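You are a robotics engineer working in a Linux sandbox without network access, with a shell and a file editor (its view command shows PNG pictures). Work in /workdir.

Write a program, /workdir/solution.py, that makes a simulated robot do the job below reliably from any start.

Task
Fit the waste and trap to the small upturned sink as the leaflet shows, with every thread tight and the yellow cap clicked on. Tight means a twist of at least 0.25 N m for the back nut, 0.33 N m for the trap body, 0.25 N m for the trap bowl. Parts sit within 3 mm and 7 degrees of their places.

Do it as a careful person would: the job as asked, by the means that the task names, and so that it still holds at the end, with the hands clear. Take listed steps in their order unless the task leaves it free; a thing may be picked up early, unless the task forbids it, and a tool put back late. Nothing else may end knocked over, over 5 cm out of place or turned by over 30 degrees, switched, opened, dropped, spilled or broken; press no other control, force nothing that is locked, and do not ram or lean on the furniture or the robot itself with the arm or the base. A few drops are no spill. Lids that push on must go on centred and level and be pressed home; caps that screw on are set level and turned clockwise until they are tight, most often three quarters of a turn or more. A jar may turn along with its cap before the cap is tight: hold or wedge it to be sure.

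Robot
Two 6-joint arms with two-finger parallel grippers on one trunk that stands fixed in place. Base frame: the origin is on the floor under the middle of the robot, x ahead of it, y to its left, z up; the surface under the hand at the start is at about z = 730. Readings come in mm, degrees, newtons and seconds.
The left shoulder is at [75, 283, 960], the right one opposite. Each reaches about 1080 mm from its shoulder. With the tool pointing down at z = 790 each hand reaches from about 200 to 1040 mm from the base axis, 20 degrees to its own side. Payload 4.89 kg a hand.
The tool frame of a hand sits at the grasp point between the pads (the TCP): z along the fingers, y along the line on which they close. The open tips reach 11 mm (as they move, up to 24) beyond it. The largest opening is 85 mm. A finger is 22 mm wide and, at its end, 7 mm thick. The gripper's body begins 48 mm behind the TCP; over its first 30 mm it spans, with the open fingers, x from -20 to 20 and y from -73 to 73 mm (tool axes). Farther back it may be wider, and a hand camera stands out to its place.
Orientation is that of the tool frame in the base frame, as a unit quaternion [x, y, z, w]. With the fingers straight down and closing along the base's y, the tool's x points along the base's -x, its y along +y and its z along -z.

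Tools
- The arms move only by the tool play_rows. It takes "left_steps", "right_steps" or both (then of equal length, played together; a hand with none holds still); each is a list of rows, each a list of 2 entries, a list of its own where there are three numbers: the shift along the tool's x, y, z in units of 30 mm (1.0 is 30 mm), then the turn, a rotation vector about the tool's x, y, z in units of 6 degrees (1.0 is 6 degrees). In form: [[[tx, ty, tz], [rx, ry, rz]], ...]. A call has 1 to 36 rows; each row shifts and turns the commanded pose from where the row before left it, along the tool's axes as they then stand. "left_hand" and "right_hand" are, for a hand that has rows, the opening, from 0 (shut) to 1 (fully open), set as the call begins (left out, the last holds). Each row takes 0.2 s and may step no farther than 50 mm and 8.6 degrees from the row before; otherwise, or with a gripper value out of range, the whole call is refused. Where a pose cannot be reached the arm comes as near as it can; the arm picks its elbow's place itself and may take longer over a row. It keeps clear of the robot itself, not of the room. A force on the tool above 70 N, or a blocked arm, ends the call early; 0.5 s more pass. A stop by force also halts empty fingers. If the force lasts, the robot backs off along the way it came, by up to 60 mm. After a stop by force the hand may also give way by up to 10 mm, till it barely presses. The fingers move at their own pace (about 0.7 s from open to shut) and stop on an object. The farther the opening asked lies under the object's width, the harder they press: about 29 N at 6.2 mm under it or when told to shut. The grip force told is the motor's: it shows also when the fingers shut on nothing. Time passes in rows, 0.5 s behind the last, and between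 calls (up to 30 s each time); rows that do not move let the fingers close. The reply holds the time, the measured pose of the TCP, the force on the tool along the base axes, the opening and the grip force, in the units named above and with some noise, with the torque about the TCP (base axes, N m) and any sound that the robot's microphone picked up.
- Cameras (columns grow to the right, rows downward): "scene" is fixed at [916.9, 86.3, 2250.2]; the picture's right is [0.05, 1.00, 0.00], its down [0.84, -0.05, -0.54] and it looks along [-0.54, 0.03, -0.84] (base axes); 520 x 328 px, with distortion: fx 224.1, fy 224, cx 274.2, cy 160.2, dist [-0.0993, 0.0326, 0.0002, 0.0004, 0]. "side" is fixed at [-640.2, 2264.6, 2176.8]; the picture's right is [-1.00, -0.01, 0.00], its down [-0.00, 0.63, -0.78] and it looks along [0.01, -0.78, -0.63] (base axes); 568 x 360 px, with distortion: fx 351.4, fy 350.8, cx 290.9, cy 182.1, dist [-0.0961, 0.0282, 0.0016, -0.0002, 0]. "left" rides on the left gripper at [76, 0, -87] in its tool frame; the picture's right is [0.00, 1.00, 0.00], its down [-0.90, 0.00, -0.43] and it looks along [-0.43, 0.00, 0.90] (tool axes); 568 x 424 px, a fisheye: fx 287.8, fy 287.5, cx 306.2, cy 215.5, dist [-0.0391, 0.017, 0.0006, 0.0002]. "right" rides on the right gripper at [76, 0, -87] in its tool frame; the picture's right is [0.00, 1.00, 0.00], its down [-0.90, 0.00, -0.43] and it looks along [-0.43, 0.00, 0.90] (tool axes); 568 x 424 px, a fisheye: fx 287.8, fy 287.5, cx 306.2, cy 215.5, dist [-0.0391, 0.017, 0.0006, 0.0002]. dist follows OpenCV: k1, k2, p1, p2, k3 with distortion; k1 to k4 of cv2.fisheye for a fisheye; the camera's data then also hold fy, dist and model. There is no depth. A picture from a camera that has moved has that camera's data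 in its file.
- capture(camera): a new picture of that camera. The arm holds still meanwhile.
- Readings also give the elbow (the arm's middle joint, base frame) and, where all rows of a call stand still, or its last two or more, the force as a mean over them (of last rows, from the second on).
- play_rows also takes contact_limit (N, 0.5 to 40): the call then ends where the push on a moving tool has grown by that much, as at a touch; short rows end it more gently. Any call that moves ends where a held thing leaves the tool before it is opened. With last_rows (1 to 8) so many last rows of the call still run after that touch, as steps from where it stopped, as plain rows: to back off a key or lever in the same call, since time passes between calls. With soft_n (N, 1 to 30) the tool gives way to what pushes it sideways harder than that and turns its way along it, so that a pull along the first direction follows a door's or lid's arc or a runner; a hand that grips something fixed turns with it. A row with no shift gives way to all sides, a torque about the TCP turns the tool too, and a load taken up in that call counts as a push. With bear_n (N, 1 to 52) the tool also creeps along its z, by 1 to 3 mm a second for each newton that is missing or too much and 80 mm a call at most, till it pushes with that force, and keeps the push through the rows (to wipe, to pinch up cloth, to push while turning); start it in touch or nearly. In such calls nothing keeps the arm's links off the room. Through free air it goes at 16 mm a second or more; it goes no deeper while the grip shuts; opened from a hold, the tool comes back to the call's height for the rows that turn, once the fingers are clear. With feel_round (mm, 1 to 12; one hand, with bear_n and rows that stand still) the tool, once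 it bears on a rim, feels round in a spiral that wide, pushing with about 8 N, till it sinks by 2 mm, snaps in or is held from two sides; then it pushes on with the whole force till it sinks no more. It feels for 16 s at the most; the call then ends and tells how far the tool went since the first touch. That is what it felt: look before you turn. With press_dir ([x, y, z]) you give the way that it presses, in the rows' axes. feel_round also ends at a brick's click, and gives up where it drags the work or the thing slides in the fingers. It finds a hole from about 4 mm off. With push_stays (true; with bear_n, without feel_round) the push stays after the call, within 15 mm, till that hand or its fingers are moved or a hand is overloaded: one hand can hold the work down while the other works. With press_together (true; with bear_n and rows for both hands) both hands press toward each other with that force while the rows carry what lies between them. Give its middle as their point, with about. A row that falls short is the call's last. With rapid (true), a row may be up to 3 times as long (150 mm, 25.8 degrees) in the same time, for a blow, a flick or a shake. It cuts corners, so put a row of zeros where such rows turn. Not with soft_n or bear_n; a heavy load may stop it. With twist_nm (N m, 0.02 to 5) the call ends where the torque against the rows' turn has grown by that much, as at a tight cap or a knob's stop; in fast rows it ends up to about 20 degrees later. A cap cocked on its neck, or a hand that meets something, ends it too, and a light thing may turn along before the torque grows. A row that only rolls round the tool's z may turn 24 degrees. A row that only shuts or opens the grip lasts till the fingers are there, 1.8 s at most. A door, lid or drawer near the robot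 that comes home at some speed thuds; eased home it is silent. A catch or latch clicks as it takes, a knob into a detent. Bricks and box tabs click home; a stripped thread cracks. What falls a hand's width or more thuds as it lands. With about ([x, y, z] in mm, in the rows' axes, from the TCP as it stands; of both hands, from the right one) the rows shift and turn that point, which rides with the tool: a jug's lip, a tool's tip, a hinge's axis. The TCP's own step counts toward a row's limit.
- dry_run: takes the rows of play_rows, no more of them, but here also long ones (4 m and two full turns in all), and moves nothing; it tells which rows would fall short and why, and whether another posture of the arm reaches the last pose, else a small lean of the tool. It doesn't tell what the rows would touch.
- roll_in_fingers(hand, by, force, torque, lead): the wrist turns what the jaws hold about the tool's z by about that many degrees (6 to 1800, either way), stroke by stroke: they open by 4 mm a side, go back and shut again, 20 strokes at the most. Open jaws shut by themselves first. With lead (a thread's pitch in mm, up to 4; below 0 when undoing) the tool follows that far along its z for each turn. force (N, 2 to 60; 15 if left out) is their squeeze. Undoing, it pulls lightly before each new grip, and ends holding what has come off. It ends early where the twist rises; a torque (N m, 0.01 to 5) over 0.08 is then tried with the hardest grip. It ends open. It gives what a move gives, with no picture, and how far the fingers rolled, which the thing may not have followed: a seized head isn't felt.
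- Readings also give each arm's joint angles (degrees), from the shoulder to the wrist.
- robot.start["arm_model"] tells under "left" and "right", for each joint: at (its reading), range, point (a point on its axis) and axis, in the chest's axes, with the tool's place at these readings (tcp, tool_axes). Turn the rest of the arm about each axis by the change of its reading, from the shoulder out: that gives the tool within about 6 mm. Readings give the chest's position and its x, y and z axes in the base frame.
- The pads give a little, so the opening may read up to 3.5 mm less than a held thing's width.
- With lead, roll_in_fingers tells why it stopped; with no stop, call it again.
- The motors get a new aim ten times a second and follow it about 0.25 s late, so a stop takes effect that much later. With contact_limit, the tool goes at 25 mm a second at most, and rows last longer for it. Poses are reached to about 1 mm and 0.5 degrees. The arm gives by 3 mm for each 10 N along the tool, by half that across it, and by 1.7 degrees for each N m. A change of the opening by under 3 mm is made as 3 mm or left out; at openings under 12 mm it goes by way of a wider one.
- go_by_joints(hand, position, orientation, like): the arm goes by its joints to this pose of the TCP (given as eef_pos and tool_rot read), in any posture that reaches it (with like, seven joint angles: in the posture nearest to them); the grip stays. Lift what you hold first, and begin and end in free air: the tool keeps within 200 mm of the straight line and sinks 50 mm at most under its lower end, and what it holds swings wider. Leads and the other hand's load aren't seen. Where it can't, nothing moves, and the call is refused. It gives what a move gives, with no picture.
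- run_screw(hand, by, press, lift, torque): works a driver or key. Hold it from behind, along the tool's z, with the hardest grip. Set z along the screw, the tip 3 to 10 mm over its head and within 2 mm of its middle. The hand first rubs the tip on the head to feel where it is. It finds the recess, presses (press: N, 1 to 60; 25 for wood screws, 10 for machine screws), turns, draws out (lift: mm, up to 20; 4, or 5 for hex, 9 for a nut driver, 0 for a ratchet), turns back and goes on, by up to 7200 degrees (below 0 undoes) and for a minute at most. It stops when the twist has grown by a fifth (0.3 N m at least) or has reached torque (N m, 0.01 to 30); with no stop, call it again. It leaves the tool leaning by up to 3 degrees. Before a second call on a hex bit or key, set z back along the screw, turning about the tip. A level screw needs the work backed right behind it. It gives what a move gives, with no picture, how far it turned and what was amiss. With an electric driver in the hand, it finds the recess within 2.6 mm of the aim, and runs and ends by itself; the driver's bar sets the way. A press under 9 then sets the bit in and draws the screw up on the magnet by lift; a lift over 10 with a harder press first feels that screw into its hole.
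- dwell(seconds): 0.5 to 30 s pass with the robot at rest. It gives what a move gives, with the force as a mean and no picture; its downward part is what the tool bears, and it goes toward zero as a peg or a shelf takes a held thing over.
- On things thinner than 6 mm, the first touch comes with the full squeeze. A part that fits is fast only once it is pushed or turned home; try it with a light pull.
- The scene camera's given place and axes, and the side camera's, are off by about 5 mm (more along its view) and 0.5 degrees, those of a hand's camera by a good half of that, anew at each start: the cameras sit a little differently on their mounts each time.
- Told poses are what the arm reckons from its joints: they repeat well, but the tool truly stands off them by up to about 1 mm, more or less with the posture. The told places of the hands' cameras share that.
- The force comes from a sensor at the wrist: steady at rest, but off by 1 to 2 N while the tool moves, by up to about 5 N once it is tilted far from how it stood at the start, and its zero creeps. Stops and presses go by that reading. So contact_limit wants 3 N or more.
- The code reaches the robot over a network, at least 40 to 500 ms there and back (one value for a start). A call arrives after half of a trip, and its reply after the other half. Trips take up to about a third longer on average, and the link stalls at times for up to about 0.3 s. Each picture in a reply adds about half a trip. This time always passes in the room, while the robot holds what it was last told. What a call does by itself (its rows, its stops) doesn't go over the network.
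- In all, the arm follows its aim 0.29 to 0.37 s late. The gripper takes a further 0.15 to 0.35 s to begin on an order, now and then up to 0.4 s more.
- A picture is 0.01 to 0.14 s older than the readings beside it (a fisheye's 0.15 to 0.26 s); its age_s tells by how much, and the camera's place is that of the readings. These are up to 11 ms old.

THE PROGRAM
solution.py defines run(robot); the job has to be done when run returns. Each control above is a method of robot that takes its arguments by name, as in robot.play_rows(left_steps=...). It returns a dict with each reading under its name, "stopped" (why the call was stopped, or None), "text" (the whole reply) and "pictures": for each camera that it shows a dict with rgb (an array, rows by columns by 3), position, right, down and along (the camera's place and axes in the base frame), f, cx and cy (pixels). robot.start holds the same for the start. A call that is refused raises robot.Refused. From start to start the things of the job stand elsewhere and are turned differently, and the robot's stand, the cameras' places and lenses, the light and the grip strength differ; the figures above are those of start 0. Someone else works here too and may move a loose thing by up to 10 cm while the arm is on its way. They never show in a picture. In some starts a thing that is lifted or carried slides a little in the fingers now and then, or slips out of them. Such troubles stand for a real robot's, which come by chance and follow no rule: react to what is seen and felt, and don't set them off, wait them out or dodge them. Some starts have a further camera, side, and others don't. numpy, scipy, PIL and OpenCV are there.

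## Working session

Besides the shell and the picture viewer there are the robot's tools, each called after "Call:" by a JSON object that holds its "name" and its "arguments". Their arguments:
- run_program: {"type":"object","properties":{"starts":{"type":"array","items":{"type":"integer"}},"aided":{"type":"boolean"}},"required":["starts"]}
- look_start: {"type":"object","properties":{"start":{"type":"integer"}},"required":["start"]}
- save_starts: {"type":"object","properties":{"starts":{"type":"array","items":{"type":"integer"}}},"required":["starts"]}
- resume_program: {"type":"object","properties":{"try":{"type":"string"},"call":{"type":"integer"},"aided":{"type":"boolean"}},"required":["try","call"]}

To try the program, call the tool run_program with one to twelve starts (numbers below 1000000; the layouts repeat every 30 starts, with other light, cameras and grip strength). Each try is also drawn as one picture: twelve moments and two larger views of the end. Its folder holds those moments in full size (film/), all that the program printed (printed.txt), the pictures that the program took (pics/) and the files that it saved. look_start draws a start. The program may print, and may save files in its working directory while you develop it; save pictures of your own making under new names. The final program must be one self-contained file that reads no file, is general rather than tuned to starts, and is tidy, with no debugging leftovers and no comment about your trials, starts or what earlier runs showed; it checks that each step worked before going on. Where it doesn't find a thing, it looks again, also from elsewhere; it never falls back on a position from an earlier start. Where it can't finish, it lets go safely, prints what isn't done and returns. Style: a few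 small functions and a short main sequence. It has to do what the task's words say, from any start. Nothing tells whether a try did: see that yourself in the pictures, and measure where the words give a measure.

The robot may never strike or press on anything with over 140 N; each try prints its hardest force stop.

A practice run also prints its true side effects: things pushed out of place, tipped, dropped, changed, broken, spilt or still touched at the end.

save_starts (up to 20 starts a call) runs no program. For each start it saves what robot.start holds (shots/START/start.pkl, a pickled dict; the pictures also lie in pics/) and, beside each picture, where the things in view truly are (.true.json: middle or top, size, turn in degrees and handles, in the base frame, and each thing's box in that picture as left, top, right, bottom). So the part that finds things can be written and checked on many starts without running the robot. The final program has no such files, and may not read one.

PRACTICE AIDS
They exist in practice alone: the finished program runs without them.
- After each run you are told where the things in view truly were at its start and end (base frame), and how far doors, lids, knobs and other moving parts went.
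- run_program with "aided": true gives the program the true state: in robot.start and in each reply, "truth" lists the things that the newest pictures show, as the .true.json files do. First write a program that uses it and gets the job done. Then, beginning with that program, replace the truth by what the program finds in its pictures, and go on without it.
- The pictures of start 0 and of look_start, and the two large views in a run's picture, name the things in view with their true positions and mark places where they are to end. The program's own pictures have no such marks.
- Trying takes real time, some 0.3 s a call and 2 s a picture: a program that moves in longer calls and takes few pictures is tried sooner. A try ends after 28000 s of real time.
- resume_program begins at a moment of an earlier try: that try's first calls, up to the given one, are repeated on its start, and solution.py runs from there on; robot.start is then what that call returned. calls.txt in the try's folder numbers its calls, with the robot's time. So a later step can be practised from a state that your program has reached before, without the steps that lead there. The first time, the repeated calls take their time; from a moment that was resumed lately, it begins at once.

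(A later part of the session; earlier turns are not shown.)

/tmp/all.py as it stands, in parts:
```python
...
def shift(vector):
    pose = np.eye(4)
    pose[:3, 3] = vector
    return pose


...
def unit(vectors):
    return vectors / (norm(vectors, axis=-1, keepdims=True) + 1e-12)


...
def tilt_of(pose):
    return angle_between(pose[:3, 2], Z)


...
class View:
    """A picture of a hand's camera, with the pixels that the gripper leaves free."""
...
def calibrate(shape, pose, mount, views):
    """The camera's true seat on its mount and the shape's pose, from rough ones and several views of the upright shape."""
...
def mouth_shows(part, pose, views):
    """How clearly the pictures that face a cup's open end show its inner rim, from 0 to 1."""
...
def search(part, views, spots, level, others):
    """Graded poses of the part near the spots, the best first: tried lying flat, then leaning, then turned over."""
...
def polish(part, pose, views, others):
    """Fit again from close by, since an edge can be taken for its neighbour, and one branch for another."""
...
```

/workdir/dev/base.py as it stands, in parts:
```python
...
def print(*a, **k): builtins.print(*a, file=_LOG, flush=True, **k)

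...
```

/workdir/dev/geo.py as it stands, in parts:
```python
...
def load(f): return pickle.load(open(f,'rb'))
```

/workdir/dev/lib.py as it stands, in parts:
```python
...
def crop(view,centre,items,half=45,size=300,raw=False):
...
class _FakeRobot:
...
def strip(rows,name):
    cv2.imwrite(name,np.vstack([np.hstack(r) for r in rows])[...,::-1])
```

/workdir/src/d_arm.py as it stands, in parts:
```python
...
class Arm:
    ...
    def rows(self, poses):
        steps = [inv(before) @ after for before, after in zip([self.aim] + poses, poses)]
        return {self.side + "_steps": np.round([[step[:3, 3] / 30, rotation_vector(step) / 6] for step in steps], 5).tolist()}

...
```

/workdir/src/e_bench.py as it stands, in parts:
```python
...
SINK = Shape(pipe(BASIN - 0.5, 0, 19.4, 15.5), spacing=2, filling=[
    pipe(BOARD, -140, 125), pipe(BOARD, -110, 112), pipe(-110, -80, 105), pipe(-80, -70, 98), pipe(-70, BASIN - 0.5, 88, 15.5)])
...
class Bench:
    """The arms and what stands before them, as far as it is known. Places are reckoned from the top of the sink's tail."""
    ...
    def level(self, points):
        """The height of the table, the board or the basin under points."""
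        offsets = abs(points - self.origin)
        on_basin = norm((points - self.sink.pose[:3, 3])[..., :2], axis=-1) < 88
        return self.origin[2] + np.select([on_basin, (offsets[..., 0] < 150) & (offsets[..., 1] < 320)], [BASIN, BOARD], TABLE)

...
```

View /workdir/runs/102_start208/film.png

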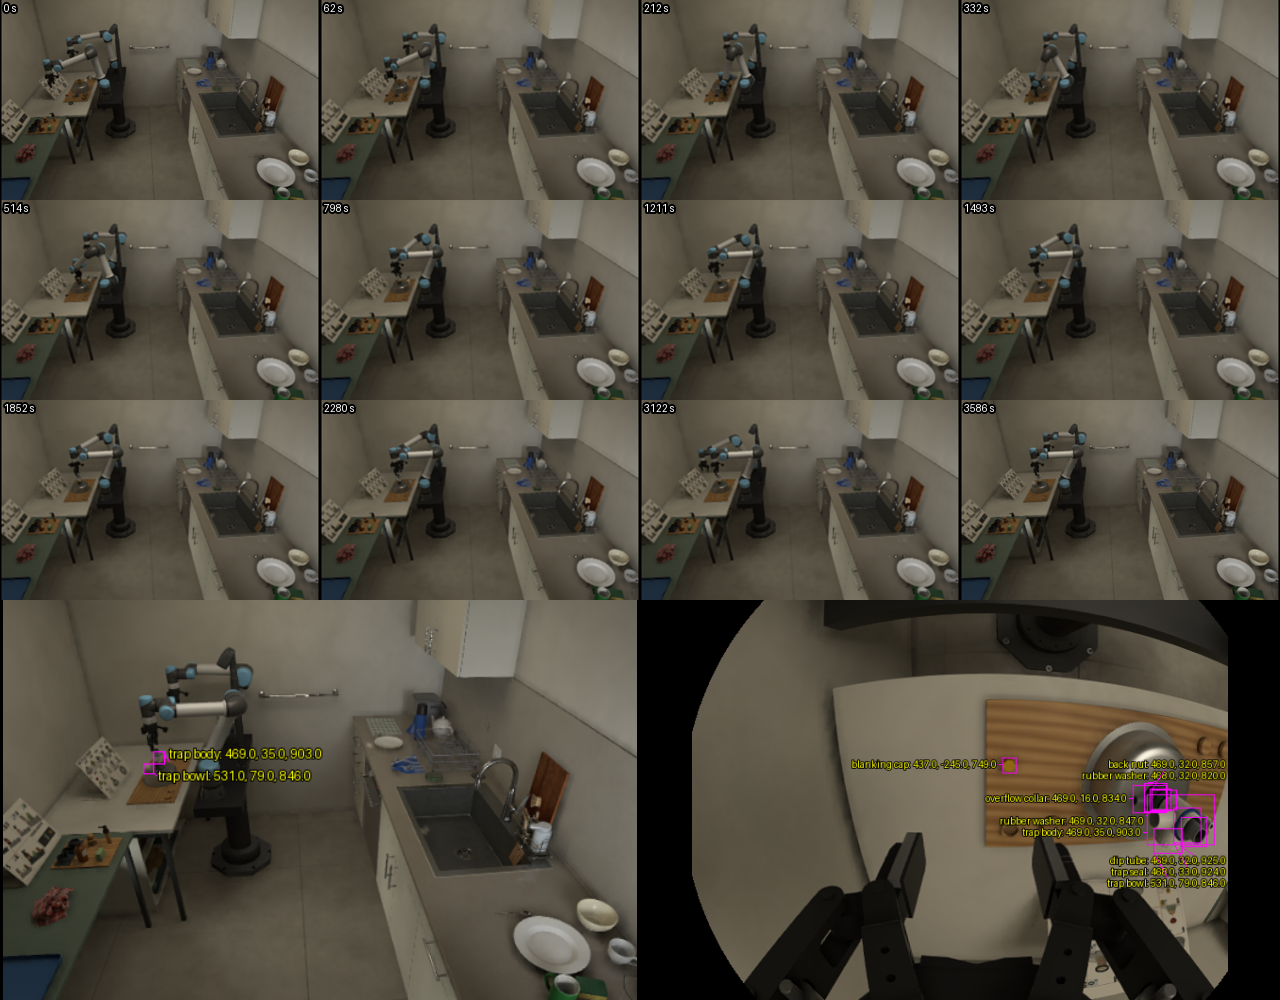

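```bash
cd /workdir && ls runs/102_start208/pics | grep png | awk -F_ '{printf "%s%s ", $1, substr($2,1,1)}' | tr ' ' '\n' | sort -n | tr '\n' ' ' | cut -c1-4000
```

```text
000l 000r 000s 000s 004l 008l 010l 013l 015l 018l 020l 023l 025l 028l 030l 033l 035l 038l 042r 045r 047r 050r 052r 055r 057r 060r 063r 065r 068r 070r 073r 075r 078r 082l 084l 087l 091l 098l 121l 124l 126l 130l 137l 148l 151l 153l 155l 158l 160l 164l 171l 183l 185l 187l 190l 192l 194l 198l 205l 216l 218l 220l 222l 224l 227l 231l 237l 255l 258l 260l 315l 317l 320l 322l 324l 326l 330l 342l 344l 346l 350r 352r 354r 358r 365r 371r 373r 375r 379r 386r 405r 407r 409r 477r 479r 481r 483r 485r 487r 491r 498r 504r 506r 508r 512r 518r 526r 528r 530r 532r 534r 536r 540r 549r 551r 553r 557r 568r 570r 572r 578r 580r 582r 591r 593r 595r 597r 599r 602r 604r 606r 608r 612r 618r 624r 626r 628r 633r 639r 645r 647r 649r 653r 660r 787r 789r 791r 793r 795r 797r 799r 801r 803r 807r 814r 940r 942r 944r 946r 948r 950r 952r 954r 956r 960r 967r 1093r 1095r 1097r 1099r 1101r 1103r 1105r 1107r 1110r 1114r 1120r 1244r 1246r 1248r 1250r 1253r 1255r 1257r 1259r 1261r 1265r 1271r 1395r 1397r 1399r 1401r 1403r 1405r 1408r 1410r 1412r 1416r 1422r 1550r 1552r 1554r 1556r 1558r 1560r 1562r 1564r 1566r 1570r 1577r 1676r 1678r 1680r 1683r 1685r 1687r 1689r 1691r 1693r 1695r 1697r 1699r 1701r 1703r 1705r 1708l 1710l 1712l 1714l 1716l 1718l 1720l 1722l 1724l 1726l 1728l 1730l 1732l 1734l 1736l 1739r 1741r 1744r 1746r 1748r 1750r 1753l 1755l 1757l 1760r 1762r 1764r 1766r 1768r 1770r 1774r 1780r 1782r 1784r 1786r 1788r 1790r 1792r 1794r 1796r 1798r 1800r 1802r 1804r 1806r 1808r 1812l 1814l 1816l 1818l 1820l 1822l 1824l 1826l 1828l 1830l 1832l 1834l 1836l 1838l 1840l 1842l 1844l 1846l 1848l 1850l 1852l 1854l 1856l 1858l 1860l 1862l 1864l 1866l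 1868l 1870l 1872l 1874l 1876l 1879r 1882r 1884r 1886r 1888r 1891l 1893l 1895l 1897l 1899l 1901l 1903l 1905l 1907l 1909l 1911l 1913l 1916r 1918r 1920r 1924r 
```

```bash
cd /workdir && python3 - <<E
import cv2,numpy as np
ns=('612','618','624','633','639','645','653','660','793','807','814','967')
a=[cv2.resize(cv2.imread(f'/workdir/runs/102_start208/pics/{n}_right.png')[60:400,130:470],(300,300),interpolation=cv2.INTER_AREA) for n in ns]
a=[np.clip(x*1.3,0,255).astype(np.uint8) for x in a]
for x,n in zip(a,ns): cv2.putText(x,n,(3,16),0,0.6,(0,255,255),2)
cv2.imwrite('/workdir/m208.png',np.vstack([np.hstack(a[i:i+4]) for i in (0,4,8)]))
E
```

```text
(no output)
```

View /workdir/m208.png

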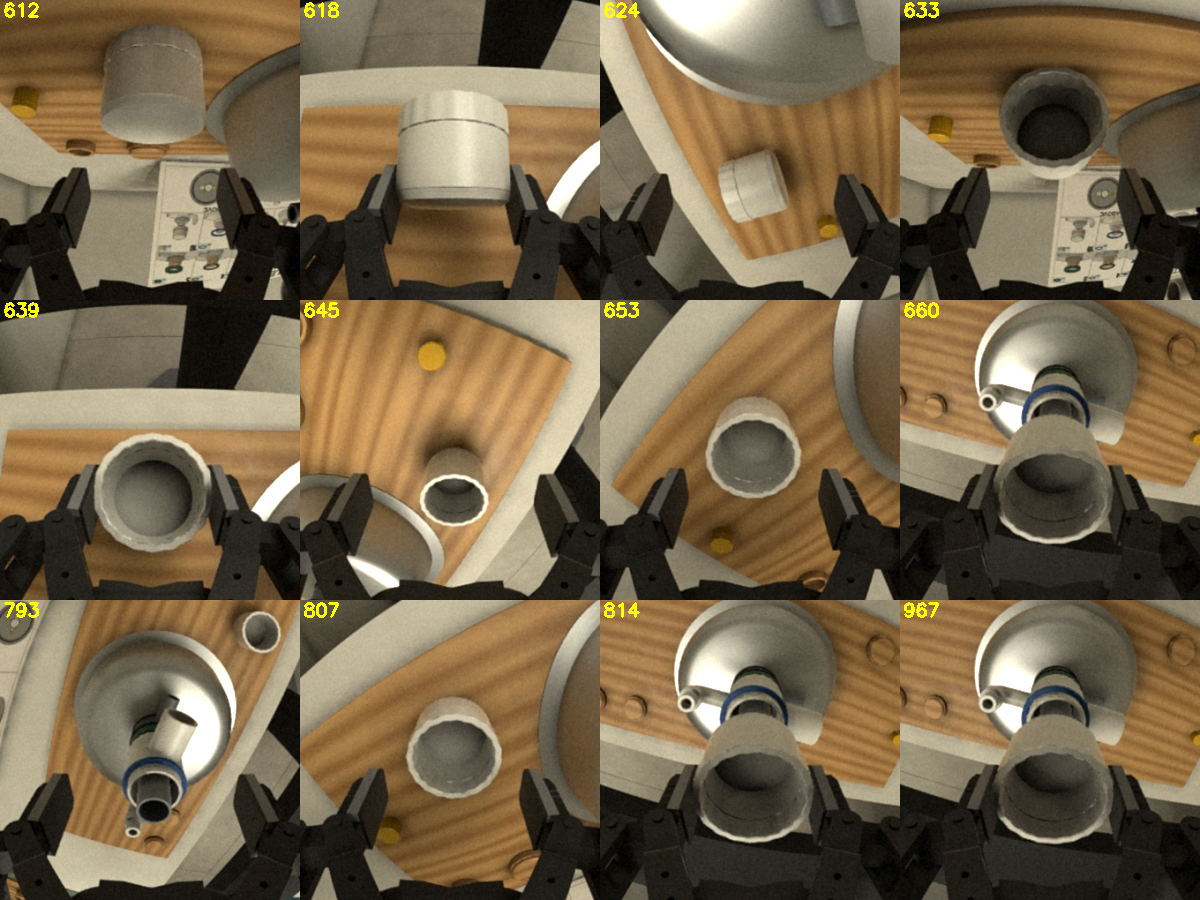

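```bash
cd /workdir && cat src/c_view.py; sed -n 1,96p src/f_find.py
```

```text
# ---------------------------------------------------------------- pictures

def sample(image, pixels):
    """The image's values at an array of (column, row) places."""
    if not pixels.size:
        return np.zeros(pixels.shape[:-1] + image.shape[2:])
    flat = pixels.reshape(len(pixels), -1, 2).astype(np.float32)
    values = cv2.remap(image, flat, None, cv2.INTER_LINEAR, borderMode=cv2.BORDER_REPLICATE)
    return values.reshape(pixels.shape[:-1] + image.shape[2:])


class View:
    """A picture of a hand's camera, with the pixels that the gripper leaves free."""

    def __init__(self, picture, hand, width, mount):
        self.lens, self.hand = picture, hand
        self.told = shift(picture["position"])
        self.told[:3, :3] = np.transpose([picture["right"], picture["down"], picture["along"]])
        self.remount(mount)
        rgb = picture["rgb"].astype(np.float32)
        rows, columns = np.indices(rgb.shape[:2])
        free = (np.hypot(columns - picture["cx"], rows - picture["cy"]) < 1.01 * picture["f"]).astype(np.uint8)
        free[[0, -1]] = free[:, [0, -1]] = 0
        for block in hand_blocks(width)[:-3]:
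            edges = (block[:, None, None] + block[:, None] * np.array([0, 1, 2])[:, None]) / np.array([1, 2, 3])[:, None]
            pixels = self.project(moved(hand, edges.reshape(-1, 3)))
            cv2.fillConvexPoly(free, cv2.convexHull(pixels.astype(np.int32)), 0)
        self.free = cv2.erode(free, np.ones((7, 7), np.uint8)).astype(np.float32)
        self.image = cv2.GaussianBlur(rgb, (0, 0), 0.7) / white_of(rgb[self.free > 0])
        slope = norm(self.image[:, 2:] - self.image[:, :-2], axis=2)
        self.grain = np.percentile(slope[self.free[:, 1:-1] > 0], 35) + 0.004
        logs = np.log(cv2.GaussianBlur(self.image, (0, 0), 0.8) + 0.03)
        self.colours = np.dstack([logs.mean(2), logs[..., 0] - logs[..., 1], logs[..., 2] - logs[..., 1]])
        self.strokes, self.likes = self.stroke_map(), {}

    def stroke_map(self):
        """Thin edges as cosine and sine of twice their normal's angle, then the free pixels and the edges' strength."""
        across, down = (cv2.Sobel(self.image, -1, k, 1 - k) / 4 for k in (1, 0))
        doubled = np.dstack([(across ** 2 - down ** 2).sum(2), 2 * (across * down).sum(2)])
        doubled = cv2.GaussianBlur(doubled, (0, 0), 0.8)
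        slope = np.sqrt(norm(doubled, axis=2))
        rise = np.maximum(slope - cv2.GaussianBlur(slope, (0, 0), 2.5) - 0.2 * self.grain, 0) ** 2
        strength = (rise / (rise + (0.6 * self.grain) ** 2) * self.free)[..., None]
        return cv2.GaussianBlur(np.dstack([unit(doubled) * strength, self.free, strength]).astype(np.float32), (0, 0), 1.7)

    def remount(self, mount):
        self.camera = self.told @ mount
        self.eye = self.camera[:3, 3]

    def project(self, points):
        x, y, z = (self.camera[:3, :3].T @ (points.reshape(-1, 3) - self.eye).T).astype(np.float32)
        lens, aside = self.lens, np.sqrt(x * x + y * y) + 1e-6
        angle = np.arctan2(aside, z)
        scale = angle * np.polyval(np.float32([*lens["dist"][::-1], 1]), np.minimum(angle, 1.3) ** 2) / aside
        pixels = np.stack([x * scale * lens["f"] + lens["cx"], y * scale * lens["fy"] + lens["cy"]], -1)
        return pixels.reshape(*points.shape[:-1], 2)

    def shows(self, points, pixels, others, skin=1.0):
        seen = sample(self.free, pixels) > 0.9
        for other in others:
            back = inv(other.pose)
            seen &= ~other.shape.hides(moved(back, points), moved(back, self.eye), skin)
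        return seen

    def likeness(self, part):
        """How much each pixel looks like the part's colour, from 0 to 1."""
        if part.colour not in self.likes:
            tint = norm(part.colour[1:])
            off = abs(self.colours - np.float32(part.colour))
            off[..., 0] = np.maximum(off[..., 0] - (0.6 if tint > 0.2 else 0.3), 0)
            self.likes[part.colour] = np.exp(-0.5 * off ** 2 @ np.float32([0.2, 0.15 + 0.12 * tint, 0.17 + 0.12 * tint]) ** -2)
        return self.likes[part.colour]

    def outline(self, shape, pose, others=()):
        """The shape's edges that show in this picture: points, pixels and normals in the picture."""
        points, tangents = shape.outline(moved(inv(pose), self.eye))
        points, tangents = moved(pose, points), tangents @ pose[:3, :3].T
        pixels = self.project(points)
        seen = np.flatnonzero(self.shows(points, pixels, others))
        cell = 0.85 * shape.spacing * self.lens["f"] / norm(pose[:3, 3] - self.eye)
        seen = seen[np.unique(pixels[seen] // cell @ (1, 4096), return_index=True)[1]]
        normals = unit(self.project(points + tangents / 2) - pixels)[:, ::-1] * (1, -1)
        return points[seen], pixels[seen], normals[seen]

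    def edges(self, pixels, normals, reach):
        """For each pixel, how far along its normal the likeliest edge lies, and how clear it is (0 to 1)."""
        steps = np.arange(-reach - 4, reach + 4.1, 0.5)
        line = pixels[:, None] + steps[:, None] * normals[:, None]
        along = normals[:, None, ::-1] * (1, -1)
        profile = sum(sample(self.image, line + side * along) for side in (-1.7, 0, 1.7)) / 3
        slope = norm(profile[:, 4:] - profile[:, :-4], axis=2)
        before, ridge, after = slope[:, 5:-7], slope[:, 6:-6], slope[:, 7:-5]
        rise = np.maximum(ridge - np.minimum(slope[:, :-12], slope[:, 12:]), 0) ** 2
        clear = rise / (rise + (2 * self.grain) ** 2) * ((ridge >= before) & (ridge > after))
        best = np.arange(len(pixels)), np.argmax(clear * rise ** 0.15 * np.exp(-2 * (steps[8:-8] / reach) ** 2), axis=1)
        fine = (after - before)[best] / np.maximum((2 * ridge - before - after)[best], 1e-6) / 4
        return steps[8:-8][best[1]] + np.clip(fine, -0.25, 0.25), clear[best]

    def measure(self, shape, pose, reach, others=()):
        """Edge points, how each one's pixel moves with it, its miss in pixels, and its weight."""
        points, pixels, normals = self.outline(shape, pose, others)
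        miss, clear = self.edges(pixels, normals, reach)
        pull = ((self.project(points[:, None] + np.eye(3) / 10) - pixels[:, None]) * normals[:, None]).sum(-1) * 10
        return points, pull, miss, clear / (1 + (3 * miss / reach) ** 2)


def white_of(colours):
    """The colour of the grey surfaces, which are the brighter of the least tinted pixels."""
    colours = colours[::7]
    tint = (colours.max(1) - colours.min(1)) / (colours.max(1) + 1)
    plain = colours[(tint < 0.33) & (colours[:, 1] > 0.5 * np.percentile(colours[:, 1], 90))]
    return np.median(plain if len(plain) > 100 else colours, axis=0) + 1


def fit(shape, pose, views, slack=(10, 10, 10, 20, 20, 20), reaches=(8, 6, 4, 3, 2, 2), others=(), frame=DOWN):
    """Move a shape until its edges lie on those of the pictures; slack is how far it may be off in the frame's axes."""
    axes = np.kron(np.eye(2), frame[:3, :3])
    change, stiffness = np.zeros(6), axes / np.square(slack) @ axes.T
    for reach in reaches:
        points, pull, miss, weight = map(np.concatenate, zip(*(view.measure(shape, pose, reach, others) for view in views)))
        jacobian = np.hstack([pull, np.radians(cross(points - pose[:3, 3], pull))])
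        weighted = jacobian.T * weight / reach ** 2
        step = np.linalg.solve(weighted @ jacobian + stiffness, weighted @ miss - stiffness @ change)
        change += step
        pose = shift(step[:3]) @ turn(step[3:], 1, pose[:3, 3]) @ pose
    return pose


def calibrate(shape, pose, mount, views):
    """The camera's true seat on its mount and the shape's pose, from rough ones and several views of the upright shape."""
    change = np.zeros(9)
    stiffness = np.diag(1 / np.square([30, 30, 30, 3, 3, 3, 0.3, 0.3, 0.3]))
    for reach in (14, 10, 8, 6, 4, 3, 2, 2, 2):
        matrix, vector = stiffness.copy(), -stiffness @ change
        for view in views:
            points, pull, miss, weight = view.measure(shape, pose, reach)
            axes = view.camera[:3, :3]
            jacobian = np.hstack([pull, -pull @ axes, -np.radians(cross(points - view.eye, pull)) @ axes])
            weighted = jacobian.T * weight / reach ** 2
            matrix, vector = matrix + weighted @ jacobian, vector + weighted @ miss
        step = np.linalg.solve(matrix, vector)
        change += step
        pose, mount = shift(step[:3]) @ pose, mount @ shift(step[3:6]) @ turn(step[6:], 1)
        for view in views:
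            view.remount(mount)
    return mount, pose


# ---------------------------------------------------------------- finding

STEP = 3.0


def grade(part, pose, views, others=()):
    """How well a pose explains the pictures, from 0 to 1: by edges in all directions, and by colour."""
    core, likes, shown, due = moved(pose, part.shape.core), [], 0, 12
    for view in views:
        _, pixels, normals = view.outline(part.shape, pose, others)
        miss, clear = view.edges(pixels, normals, 3)
        shown += math.sqrt(abs(np.linalg.det(normals.T * (clear / (1 + miss ** 2)) @ normals)))
        due += math.sqrt(abs(np.linalg.det(normals.T @ normals)))
        pixels = view.project(core)
        likes += list(sample(view.likeness(part), pixels)[view.shows(core, pixels, others)])
    likes = sorted(likes)[len(likes) // 4:]
    return shown / due * math.sqrt(sum(likes) / (len(likes) + 2))


def mouth_shows(part, pose, views):
    """How clearly the pictures that face a cup's open end show its inner rim, from 0 to 1."""
    points, tangents = part.shape.circle(0, 0, part.shape.inner[0], 1.5)
    shown = []
    for view in views:
        if angle_between(pose[:3, 3] - view.eye, pose[:3, 2]) < 65:
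            pixels, ahead = view.project(moved(pose, np.array([points, points + tangents / 2])))
            miss, clear = view.edges(pixels, unit(ahead - pixels)[:, ::-1] * (1, -1), 2)
            shown.append(np.mean(clear / (1 + miss ** 2)))
    return sum(shown) / max(len(shown), 1)


def resting_turns(part):
    """Poses over the origin in which the part rests on the plane z = 0."""
    for tilt in part.rests:
        spins = (0,) if part.round or tilt % 180 == 0 else (-90, 90)
        full = 180 if part.reversible and part.round else 360
        yaws = (0,) if part.round and tilt % 180 == 0 else range(0, full, 12 if part.shape.radius > 30 else 30)
        for yaw, spin in product(yaws, spins):
            pose = turn(Z, yaw) @ turn(Y, tilt) @ turn(Z, spin)
            yield shift(-Z * moved(pose, part.shape.skin)[:, 2].min()) @ pose


def lattice(low, high, step=STEP):
    xs, ys = np.meshgrid(*(np.arange(a, b + step / 2, step) for a, b in zip(low[:2], high[:2])), indexing="ij")
    return np.dstack([xs, ys, 0 * xs])


def likely_spots(part, views, places, others, count):
    """The places of a lattice round which most curved edges of the part's colour show."""
    points = (places + Z * np.clip(part.shape.length[0] / 2, 5, 25)).reshape(-1, 3)
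    size = 2 * round(min(part.shape.radius + 4, 42) / STEP) + 1
    disc = cv2.getStructuringElement(cv2.MORPH_ELLIPSE, (size, size)).astype(float)
    total, seen = 0, 0.3 * disc.sum()
    for view in views:
        pixels = view.project(points)
        like = view.likeness(part)
        strokes = view.strokes * cv2.dilate(cv2.blur(like, (3, 3)), np.ones((7, 7)))[..., None]
        shown = view.shows(points, pixels, others, skin=-4)
        layers = np.c_[sample(strokes, pixels), sample(like, pixels), shown] * shown[:, None]
        sums = cv2.filter2D(layers.reshape(*places.shape[:2], -1), -1, disc, borderType=cv2.BORDER_CONSTANT)
        curved = sums[..., 3] - norm(sums[..., :2], axis=2)
        total = total + (curved + 0.02 * sums[..., 4]) * np.sqrt(abs(sums[..., 4]) / disc.sum())
        seen = seen + sums[..., 5]
    heat = cv2.GaussianBlur(total / seen, (0, 0), size / 6)
    spots, floor = [], 0.2 * heat.max()
    while len(spots) < count and heat.max() > floor:
        spots.append(places[np.unravel_index(heat.argmax(), heat.shape)])
        heat[norm((places - spots[-1])[..., :2], axis=2) < 36] = 0
    return spots


def best_shift(part, pose, shifts, views, others):
    """The shift of a pose that lays its outline best on the pictures' edges: its score and the pose."""
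    edges, likes, seen = 0, 0, 20
    for view in views:
        points, _, normals = (values[::2] for values in view.outline(part.shape, pose, others))
        strokes = sample(view.strokes, view.project(points + shifts[:, None]))
        edges = edges + strokes[..., 0] @ (normals ** 2 @ (1, -1)) + strokes[..., 1] @ (2 * normals.prod(1))
        core = moved(pose, part.shape.core[::1 + len(part.shape.core) // 16])
        likes = likes + sample(view.likeness(part), view.project(core + shifts[:, None])).mean(1) * strokes[..., 2].sum(1)
        seen = seen + strokes[..., 2].sum(1)
    scores = edges / seen * np.sqrt(likes / seen)
    return scores.max(), shift(shifts[scores.argmax()]) @ pose


def settle(part, pose, views, level, others, leans):
    """Fit a pose and the best of its leaning neighbours; the graded poses that are possible."""
    shifts = np.array(list(product(range(-9, 10, 3), range(-9, 10, 3), range(-9, 13, 3))), float)
    tipped = [turn(turn(Z, yaw + lean)[:3, 0], lean, pose[:3, 3]) @ pose for lean in leans for yaw in range(0, 360, 45)]
    starts = [start for _, start in ranked(best_shift(part, one, shifts, views, others) for one in tipped)[:3]]
    fitted = [fit(part.shape, start, views, others=others) for start in [pose] + starts]
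    return [(grade(part, one, views, others), one) for one in fitted if plausible(part, one, level, others)]


def search(part, views, spots, level, others):
    """Graded poses of the part near the spots, the best first: tried lying flat, then leaning, then turned over."""
    flat = []
    for spot in spots:
        shifts = lattice([-27] * 2, [27] * 2).reshape(-1, 3)
        shifts[:, 2] = level(spot + shifts) - spot[2]
        rough = ranked(best_shift(part, shift(spot) @ rest, shifts, views, others) for rest in resting_turns(part))
        kinds = [round(pose[2, 2], 1) for _, pose in rough]
        flat += [(grade(part, fit(part.shape, pose, views, others=others), views, others), pose)
                 for k, (_, pose) in enumerate(rough) if k < 4 or kinds[k] not in kinds[:k]]
    flat = ranked(flat)[:10]
    found = [entry for score, pose in flat if score > 0.3 * flat[0][0]
             for entry in settle(part, pose, views, level, others, (16, 30))]
    for change in (turn(X, 180), turn(Z, 180), np.eye(4)) if found else ():
        found += settle(part, ranked(found)[0][1] @ change, views, level, others, (9,))
    return ranked(found)


def polish(part, pose, views, others):
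    """Fit again from close by, since an edge can be taken for its neighbour, and one branch for another."""
    if not part.round:
        starts = [pose @ turn(Z, way + spin) for way in (0, 180) for spin in (-14, -7, 0, 7, 14)]
        fitted = [pose] + [fit(part.shape, start, views, others=others) for start in starts]
        pose = max(fitted, key=lambda one: grade(part, one, views, others))
    starts = [shift(step) @ pose for step in np.r_[np.eye(3), -np.eye(3)] * 2.5]
    fitted = [pose] + [fit(part.shape, start, views, reaches=(3, 3, 2, 2), others=others) for start in starts]
    return ranked((grade(part, one, views, others), one) for one in fitted)[0]


def plausible(part, pose, level, others):
    """Whether the part would neither float nor sink into something."""
    skin = moved(pose, part.shape.skin)
    gap = (skin[:, 2] - level(skin)).min()
    nearest = min(other.shape.distance(moved(inv(other.pose), np.r_[skin, moved(pose, part.shape.core)])).min() for other in others)
    taken = any(other.shape is part.shape and norm((other.pose - pose)[:3, 3]) < 10 for other in others)
    return not taken and gap > -10 and min(gap, nearest + 8) < 14 and nearest > -3.2


# ---------------------------------------------------------------- looking for things

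SURE, DOUBTFUL = 0.55, 0.36  # grades that need no second look, and that are just believed at close range
STATIONS = ((0, 275), (0, -275), (130, 0), (-130, 0), (0, 450), (0, -400))


def spot_sink(bench, point):
    """The rough pose of the sink: a brass tail amid a white basin, seen from high over a point."""
    go(bench, hand_down(point + (-30, 0, 320), 0), 85)
    view = bench.arm.look()
    places = (lattice(point - 280, point + 280, 4) + Z * point[2]).reshape(-1, 1, 3)
    ring = np.array([turn(Z, yaw)[:3, 0] for yaw in range(0, 360, 30)])
    tail = sample(view.likeness(bench.sink), view.project(places + np.r_[18 * ring - 3 * Z, 18 * ring - 40 * Z]))
    basin = sample(view.likeness(bench.stands), view.project(places + np.r_[60 * ring, 80 * ring] + BASIN * Z))
    return shift(places[np.argmax(tail.mean(1) * basin.mean(1) ** 2), 0])


def measure_sink(bench, rough):
    """The pose of the sink as the working arm sees it, or None. This also shows how the arm's camera sits."""
    top = rough[:3, 3]
    views = views_round(bench, top, (25, 0, 75), (-120, -40, 40, 120))
    views += views_round(bench, top, (25, 0, 75), (-130, -60, 60, 130), lean=30)
    views += views_round(bench, top, (0, 0, 160), (-90, 30))
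    shifts = np.array(list(product(range(-24, 25, 3), range(-24, 25, 3), range(-6, 7, 3))), float)
    best = 0, None, None
    for offset in (0 * X, 5 * X, -5 * X, 5 * Y, -5 * Y):
        if len(views) >= 5 and best[0] < 0.6:
            for view in views:
                view.remount(shift(offset))
            mount, pose = calibrate(SINK, best_shift(bench.sink, rough, shifts, views, ())[1], shift(offset), views)
            best = ranked([best, (grade(bench.sink, pose, views), mount, pose)])[0]
    if best[0] < 0.45:
        return None
    _, bench.arm.mount, pose = best
    return pose


def take_stock(bench):
    """Find the sink, let both arms agree on its place, and note where the parts lie."""
    left, right = bench.arms
    park(bench, right)
    bench.arm = left
    for step in ((0, 0, 0), (60, 120, 0), (60, -120, 0)):
        bench.sink.pose = bench.stands.pose = spot_sink(bench, AHEAD + step)
        park(bench, right)
        bench.arm = left
        pose = measure_sink(bench, bench.sink.pose)
        if pose is not None:
            break
    else:
        raise Trouble("the sink was not found")
    bench.sink.pose = bench.stands.pose = pose
    plainest_last = lambda part: (not norm(part.colour[1:]) > 0.2, -part.shape.outer[0], -part.shape.radius)
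    survey(bench, STATIONS[0], sorted(bench.parts[:5], key=plainest_last))
    employ(bench, right)
    seen = measure_sink(bench, pose)
    if seen is None:
        raise Trouble("the right arm did not see the sink")
    right.bias = (seen - pose)[:3, 3]
    right.aim = right.pose = shift(-right.bias) @ right.pose
    survey(bench, STATIONS[1], sorted(bench.parts[5:], key=plainest_last))


def survey(bench, station, parts):
    """Look over a stretch of the table for parts; what is not plain is looked at more closely."""
    centre = bench.origin + (*station, BOARD)
    employ(bench, arms_for(bench, centre)[0])
    views = views_round(bench, centre, (-10, 0, 260), (-90, 0, 90))
    places = lattice(bench.origin + (-185, station[1] - 280, 0), bench.origin + (210, station[1] + 280, 0))
    places[..., 2] = bench.level(places)
    for part in parts if views else ():
        others = bench.others(part)
        found = search(part, views, likely_spots(part, views, places, others, 8), bench.level, others)
        for _ in range(3):
            if not found or found[0][0] < 0.15:
                break
            score, part.pose = found[0]
            if score > SURE or examine(bench, part):
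                break
            found = [entry for entry in found if norm((entry[1] - found[0][1])[:3, 3]) > 30]


def examine(bench, part):
    """Look closely where a part is thought to be. Its pose is then exact, or None."""
    centre = part.pose[:3, 3]
    employ(bench, arms_for(bench, centre)[0])
    views, starts = views_round(bench, centre), [part.pose]
    if not views:
        part.pose = None
        return False
    least = part.shows if bench.carries(part) else DOUBTFUL
    if bench.carries(part):
        follow_work(bench, part, views)
        starts += [raised(bench.seat(part), rise) for rise in range(0, 20 + max(0, round(-part.seat)), 15)]
```

```bash
cd /workdir && cat dev/lib.py; sed -n 1,116p src/b_shape.py; ls runs/*/views.pkl | wc -l; sed -n 1,50p dev/wrap.py | cut -c1-260
```

```text
import sys, pickle, glob, time
sys.path.insert(0,'/workdir/dev')
_src=''.join(open(f).read() for f in sorted(glob.glob('/workdir/src/*.py')))
open('/tmp/all.py','w').write(_src)
exec(compile(_src,'/tmp/all.py','exec'))
from geo import grid, save, bright, load
np.set_printoptions(precision=2,suppress=True,linewidth=200)
STARTS=[0,2,31,33,34,35,37,38,39,43,44,54,56,57]
def mk(v,mount=np.eye(4)): return View(v['pic'],v['pose'],v['w'],mount)
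def tr(d,name): return [t for t in d['truth'] if t['name']==name][0]
def crop(view,centre,items,half=45,size=300,raw=False):
    c=view.project(np.array(centre,float)); h=half*view.lens['f']/norm(centre-view.eye); k=size/(2*h)
    M=np.array([[k,0,size/2-k*c[0]],[0,k,size/2-k*c[1]]])
    im=np.clip(view.lens['rgb']/np.percentile(view.lens['rgb'],99)*255,0,255)*(0.6+0.4*view.free[...,None])
    im=cv2.warpAffine(im.astype(np.uint8),M,(size,size),flags=cv2.INTER_CUBIC)
    for shape,pose in items:
        for p in view.outline(shape,pose)[1]@M[:,:2].T+M[:,2]:
            cv2.circle(im,(int(p[0]*16),int(p[1]*16)),16,(255,0,255),-1,cv2.LINE_AA,4)
    return im
class _FakeRobot:
    def __init__(s): s.start=load(glob.glob('/workdir/shots/*/start.pkl')[0]); s.Refused=Exception
def replay(run, ns):
    """bench and views from a run's views.pkl"""
    V={v['n']:v for v in load(f'/workdir/runs/{run}/views.pkl')}; v=V[ns[-1]]
    b=Bench(_FakeRobot()); b.sink.pose=v['sink']; b.stands.pose=V[min(max(V),30)]['sink']
    for p in b.parts: p.pose=v['parts'][p.name]
    b.arm=b.arms[v['side']=='right']
    views=[View(dict(V[n]['lens'],rgb=cv2.imdecode(V[n]['jpg'],-1)),V[n]['pose'],V[n]['w'],V[n]['mount']) for n in ns]
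    return b,views,v['truth']
def strip(rows,name):
    cv2.imwrite(name,np.vstack([np.hstack(r) for r in rows])[...,::-1])


# ---------------------------------------------------------------- shapes

def pipe(bottom, top, outer, inner=0.0, x=0.0, y=0.0):
    """An upright pipe; a pipe is its two ends and its two radii."""
    return [x, y, bottom, x, y, top, outer, inner]


def branch(start, end, z, outer, inner=0.0):
    return [start, 0, z, end, 0, z, outer, inner]


class Shape:
    """A union of pipes in its own frame. Those of the filling take up room but show no edges."""

    def __init__(self, *pipes, filling=(), spacing=3.0):
        self.drawn = len(pipes)
        pipes = np.array([*pipes, *filling], float)
        self.base, self.outer, self.inner = pipes[:, :3], pipes[:, 6], pipes[:, 7]
        self.length = norm(pipes[:, 3:6] - self.base, axis=1)
        self.axis = unit(pipes[:, 3:6] - self.base)
        self.spacing = spacing
        rims, skin, core = [], [], []
        for k, length, outer, inner in zip(range(self.drawn), self.length, self.outer, self.inner):
            rims += [self.circle(k, at, radius, spacing) for at in (0, length) for radius in (outer, inner) if radius]
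            skin += [self.circle(k, at, outer, 5)[0] for at in np.linspace(0, length, 2 + int(length / 5))]
            middle = max((outer + inner) / 2, outer - 5)
            count = 1 + int(length / 12)
            core += [self.circle(k, (at + 0.5) * length / count, middle, 4 * spacing)[0] for at in range(count)]
        self.rims, self.tangents = (np.vstack(column) for column in zip(*rims))
        self.skin, self.core = np.vstack(skin), np.vstack(core)
        self.radius = norm(self.skin, axis=1).max()
        ends, reach = pipes[:, :6].reshape(-1, 2, 3), (self.outer[:, None] * (1 - abs(self.axis)))[:, None]
        self.box = (ends - reach).min((0, 1)), (ends + reach).max((0, 1))

    def circle(self, k, at, radius, spacing):
        angles = np.linspace(0, 2 * np.pi, 4 * max(2, round(radius * 1.6 / spacing)), endpoint=False)[:, None]
        spokes = np.cos(angles) * Y + np.sin(angles) * cross(self.axis[k], Y)
        return self.base[k] + at * self.axis[k] + radius * spokes, cross(self.axis[k], spokes)

    def distance(self, points):
        """How far each point lies outside the material."""
        offsets = points[:, None] - self.base
        along = (offsets * self.axis).sum(-1)
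        radial = np.sqrt(np.maximum((offsets ** 2).sum(-1) - along ** 2, 0))
        across = np.maximum(radial - self.outer, np.where(self.inner > 0, self.inner - radial, -np.inf))
        beyond = np.maximum(-along, along - self.length)
        outside = np.hypot(np.maximum(across, 0), np.maximum(beyond, 0))
        return (outside + np.minimum(np.maximum(across, beyond), 0)).min(1)

    def hides(self, points, eye, skin=0.3):
        """Whether material lies between each point and the eye."""
        rays = eye - points
        along = points @ self.axis.T - (self.base * self.axis).sum(1)
        rate = rays @ self.axis.T + 1e-9
        ends = (skin - along) / rate, (self.length - skin - along) / rate
        enter, leave = np.maximum(np.minimum(*ends), 0), np.minimum(np.maximum(*ends), 1)
        a = (rays ** 2).sum(1)[:, None] - rate ** 2 + 1e-6
        b = (points * rays).sum(1)[:, None] - rays @ self.base.T - along * rate
        c = ((points[:, None] - self.base) ** 2).sum(-1) - along ** 2
        first, nearest, last = (c + t * (2 * b + t * a) for t in (enter, np.clip(-b / a, enter, leave), leave))
        in_wall = (self.inner == 0) | (np.maximum(first, last) > (self.inner + skin) ** 2)
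        return ((enter < leave) & (nearest < (self.outer - skin) ** 2) & in_wall).any(1)

    def outline(self, eye):
        """Points on the edges that an eye sees, and the edges' directions."""
        points, tangents = [self.rims], [self.tangents]
        for base, axis, length, outer in zip(self.base[:self.drawn], self.axis, self.length, self.outer):
            toward = eye - base - (eye - base) @ axis * axis
            cosine = outer / norm(toward)
            if cosine < 1:
                count = max(1, round(length / self.spacing))
                line = base + np.outer((np.arange(count) + 0.5) * length / count, axis) + outer * cosine * unit(toward)
                side = outer * math.sqrt(1 - cosine ** 2) * unit(cross(axis, toward))
                points += [line + side, line - side]
                tangents.append(np.tile(axis, (2 * count, 1)))
        points, tangents = np.vstack(points), np.vstack(tangents)
        seen = ~self.hides(points, eye)
        return points[seen], tangents[seen]


@dataclass(eq=False)
class Part:
    """A thing on the bench. Its origin is the middle of its axis; a branch that matters points along x."""
    name: str
    shape: Shape
    colour: tuple = (0, 0, 0)  # logarithms: brightness, red over green, blue over green
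    rests: tuple = (0,)  # the tilts in which it can lie
    reversible: bool = False
    seat: float = 0  # its height, when fitted, over the top of the sink's tail
    entry: float = 0  # how far over its seat it is set down
    tips: float = 0  # how far up its axis the fingertips go
    shut: float = 0  # the opening that holds it
    rubber: bool = False
    soft: bool = False  # whether the grip squashes it
    lead: float = 0  # how far it is set down short of its turn, since a thread will take it round
    torque: float = 0  # the least twist at which its thread is tight, N m
    press: float = 0  # the opening with which the fingertips press it home
    spread: float = 0  # by how much they spread to that opening as they bear on it
    shows: float = 0.3  # the least grade at which it is believed to be on the work
    pose: np.ndarray = None
    missing: bool = False  # whether it is being searched for
    turned: float = 0  # how far it has been screwed on
    fast: bool = False  # whether it has been felt to be tight, or heard to click

    @property
    def round(self):
        return not self.shape.base[:, 0].any()

    def across(self, z):
        """Its outer diameter near a height on its axis."""
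        radii = norm(self.shape.skin[:, :2], axis=1)
        return 2 * radii[(abs(self.shape.skin[:, 2] - z) < 7.5) & (radii < self.shape.outer[0] + 0.1)].max()


176


# ======== development logging (not part of the final program)
import time as _time, pickle as _pickle, traceback as _tb
_LOG = open('log.txt', 'w'); _T0 = _time.time(); _S = dict(truth={}, t=0, n=0, views=[], calls=0)
_NAME = {'lower washer': 'rubber washer', 'upper washer': 'rubber washer', 'yellow cap': 'blanking cap', 'sink': 'small upturned sink'}
_OFF = {'overflow collar': 15.5, 'trap body': -2.7}
def _log(*a): print('[%d %.0f]' % (_S['calls'], _time.time() - _T0), *a, file=_LOG, flush=True)
def _f(v, d=1): return '(' + ','.join('%.*f' % (d, x) for x in np.ravel(v)) + ')'
def _note(reply):
    if isinstance(reply, dict):
        got = {}
        for t in reply.get('truth') or []: got.setdefault(t['name'], []).append(t)
        _S['truth'].update(got)
def _cmp(part, pose=None):
    pose = part.pose if pose is None else pose
    if pose is None: return 'NONE'
    name = _NAME.get(part.name, part.name); c = moved(pose, X * _OFF.get(name, 0))
    s = '%s t%.0f' % (_f(pose[:3, 3] - _S['bench'].origin), tilt_of(pose)) + ('' if part.round else ' y%.0f' % heading(pose))
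    T = _S['truth'].get(name)
    if T:
        t = min(T, key=lambda t: norm(c - t['centre'])); e = c - t['centre']
        s += ' err%s tt%d' % (_f(e), t['tilt']) + ('' if part.round else ' ty%.0f' % t['yaw'])
    return s
class _Robot:
    def __init__(s, r): s.r = r; s.start = r.start; s.Refused = r.Refused; _note(r.start)
    def play_rows(s, **k):
        rep = s.r.play_rows(**k); _S['calls'] += 1; _note(rep); _S['last'] = rep
        side = 'left' if 'left_steps' in k else 'right'
        opt = {a: b for a, b in k.items() if not a.endswith('_steps') and not a.endswith('_hand')}
        heard = [l for l in rep['text'].splitlines() if 'heard' in l]
        if _VERB > 2 and len(k[side + '_steps']) < 3 or _VERB and opt or heard or 'feel_round' in k or (rep['stopped'] and 'asked' not in rep['stopped']):
            _log('      ', opt, len(k[side + '_steps']), _f(np.array(rep[side + '_eef_pos']) - _S['bench'].origin - _S['bench'].arm.bias), 'F', _f(rep[side + '_ft_force']), 'Tz', rep[side + '_ft_torque'][2], 'w', rep[side + '_grip_width'], 'q7', rep[side + '_j
        return rep
    def dry_run(s, **k):
        rep = s.r.dry_run(**k); _S['calls'] += 1
        if 'short' in rep['text']: _log('  dry', len(list(k.values())[0]), rep['text'][:230])
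        return rep
    def capture(s, **k):
        rep = s.r.capture(**k); _S['calls'] += 1; _note(rep); return rep
def _hook(name, before=None, after=None):
    f = globals()[name]
    def g(*a, **k):
        if before: before(*a, **k)
        try: r = f(*a, **k)
        except Trouble as e:
            if not getattr(e, 'seen', 0): e.seen = 1; _log('!! TROUBLE in', name, e, 'w', _S['bench'].arm.width)
            raise
        if after: after(r, *a, **k)
        return r
```

```bash
cd /workdir && grep -n "def look" -A10 src/d_arm.py; grep -n "views'\]\.append" dev/wrap.py | cut -c1-500; cd dev && cat > bowl1.py <<'E'
from lib import *
import json,re
def pic(run,n,mount=np.eye(4),w=85):
    f=glob.glob(f'/workdir/runs/{run}/pics/{n:03d}_*.png')[0]; c=json.load(open(f[:-3]+'json')); c['rgb']=cv2.imread(f)[...,::-1].copy()
    cam=shift(c['position']); cam[:3,:3]=np.transpose([c['right'],c['down'],c['along']])
    m=shift([76,0,-87]); m[:3,:3]=np.transpose([[0,1,0],unit(np.array([-.9,0,-.43])),unit(np.array([-.43,0,.9]))])
    return View(c,cam@inv(m),w,mount)
if __name__=='__main__':
    run='102_start208'
    vs=[pic(run,n) for n in (42,45,47,50,52,55,57,60,63,65)]
    mount,sink=calibrate(SINK,shift([470,35,882]),np.eye(4),vs); print(mount[:3,3],sink[:3,3])
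    b=Bench(_FakeRobot()); b.sink.pose=b.stands.pose=sink; bowl=b.parts[8]; out=[]; rows=[]
    for ns,p in (((604,606,608),(440,-152,764)),((645,647,649),None),((787,789,791),None)):
        vs=[pic(run,n,mount) for n in ns]
        if p is None:
            v=vs[1]; p=(v.hand@shift((-60,0,95)))[:3,3]
        found=search(bowl,vs,[np.r_[p[:2],b.level(np.array(p,float))]],b.level,[b.sink])
        up=[e for e in found if tilt_of(e[1])<90][:1]; dn=[e for e in found if tilt_of(e[1])>90][:1]
        for s,q in up+dn:
            s2,q=polish(bowl,q,vs,[b.sink]); print(ns,'%.2f %.2f'%(s,s2),q[:3,3],'%.0f'%tilt_of(q),'mouth %.2f'%mouth_shows(bowl,q,vs))
        rows.append([crop(v,q[:3,3],[],45,200) for v in vs]+[crop(v,q[:3,3],[(bowl.shape,found[0][1])],45,200) for v in vs])
    strip(rows,'/workdir/m208b.png'); pickle.dump((mount,sink),open('m208.pkl','wb'))
E
python3 bowl1.py
```

```text
135:    def look(self):
136-        picture = dict(self.call(self.robot.capture, camera=self.side)["pictures"][self.side])
137-        picture["position"] = picture["position"] - self.bias
138-        return View(picture, self.pose, self.width, self.mount)
56:    _S['views'].append(dict(n=v.n, call=_S['calls'], lens={k: x for k, x in v.lens.items() if k != 'rgb'}, jpg=cv2.imencode('.png', v.lens['rgb'])[1], pose=arm.pose, w=arm.width, mount=arm.mount, side=arm.side,
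[ 1.68 -0.05 -4.04] [470.63  35.02 881.4 ]Traceback (most recent call last):
  File "/workdir/dev/bowl1.py", line 12, in <module>
    b=Bench(_FakeRobot()); b.sink.pose=b.stands.pose=sink; bowl=b.parts[8]; out=[]; rows=[]
            ^^^^^^^^^^
NameError: name '_FakeRobot' is not defined
```

View /workdir/m208b.png

```text
The path /workdir/m208b.png does not exist. Please provide a valid path.
```

```bash
cd /workdir/dev && sed -i 's/^from lib import \*/from lib import *\nfrom lib import _FakeRobot/' bowl1.py && python3 bowl1.py
```

```text
[ 1.68 -0.05 -4.04] [470.63  35.02 881.4 ]
(604, 606, 608) 0.32 0.40 [ 400.24 -142.49  763.39] 4 mouth 0.00
(604, 606, 608) 0.43 0.43 [ 398.41 -141.16  762.24] 179 mouth 0.13
(645, 647, 649) 0.49 0.49 [ 382.09 -145.25  766.55] 3 mouth 0.00
(645, 647, 649) 0.34 0.35 [ 378.69 -145.25  769.21] 169 mouth 0.47
(787, 789, 791) 0.48 0.48 [ 382.53 -143.34  766.72] 3 mouth 0.00
(787, 789, 791) 0.35 0.43 [ 382.59 -143.4   766.16] 176 mouth 0.48
```

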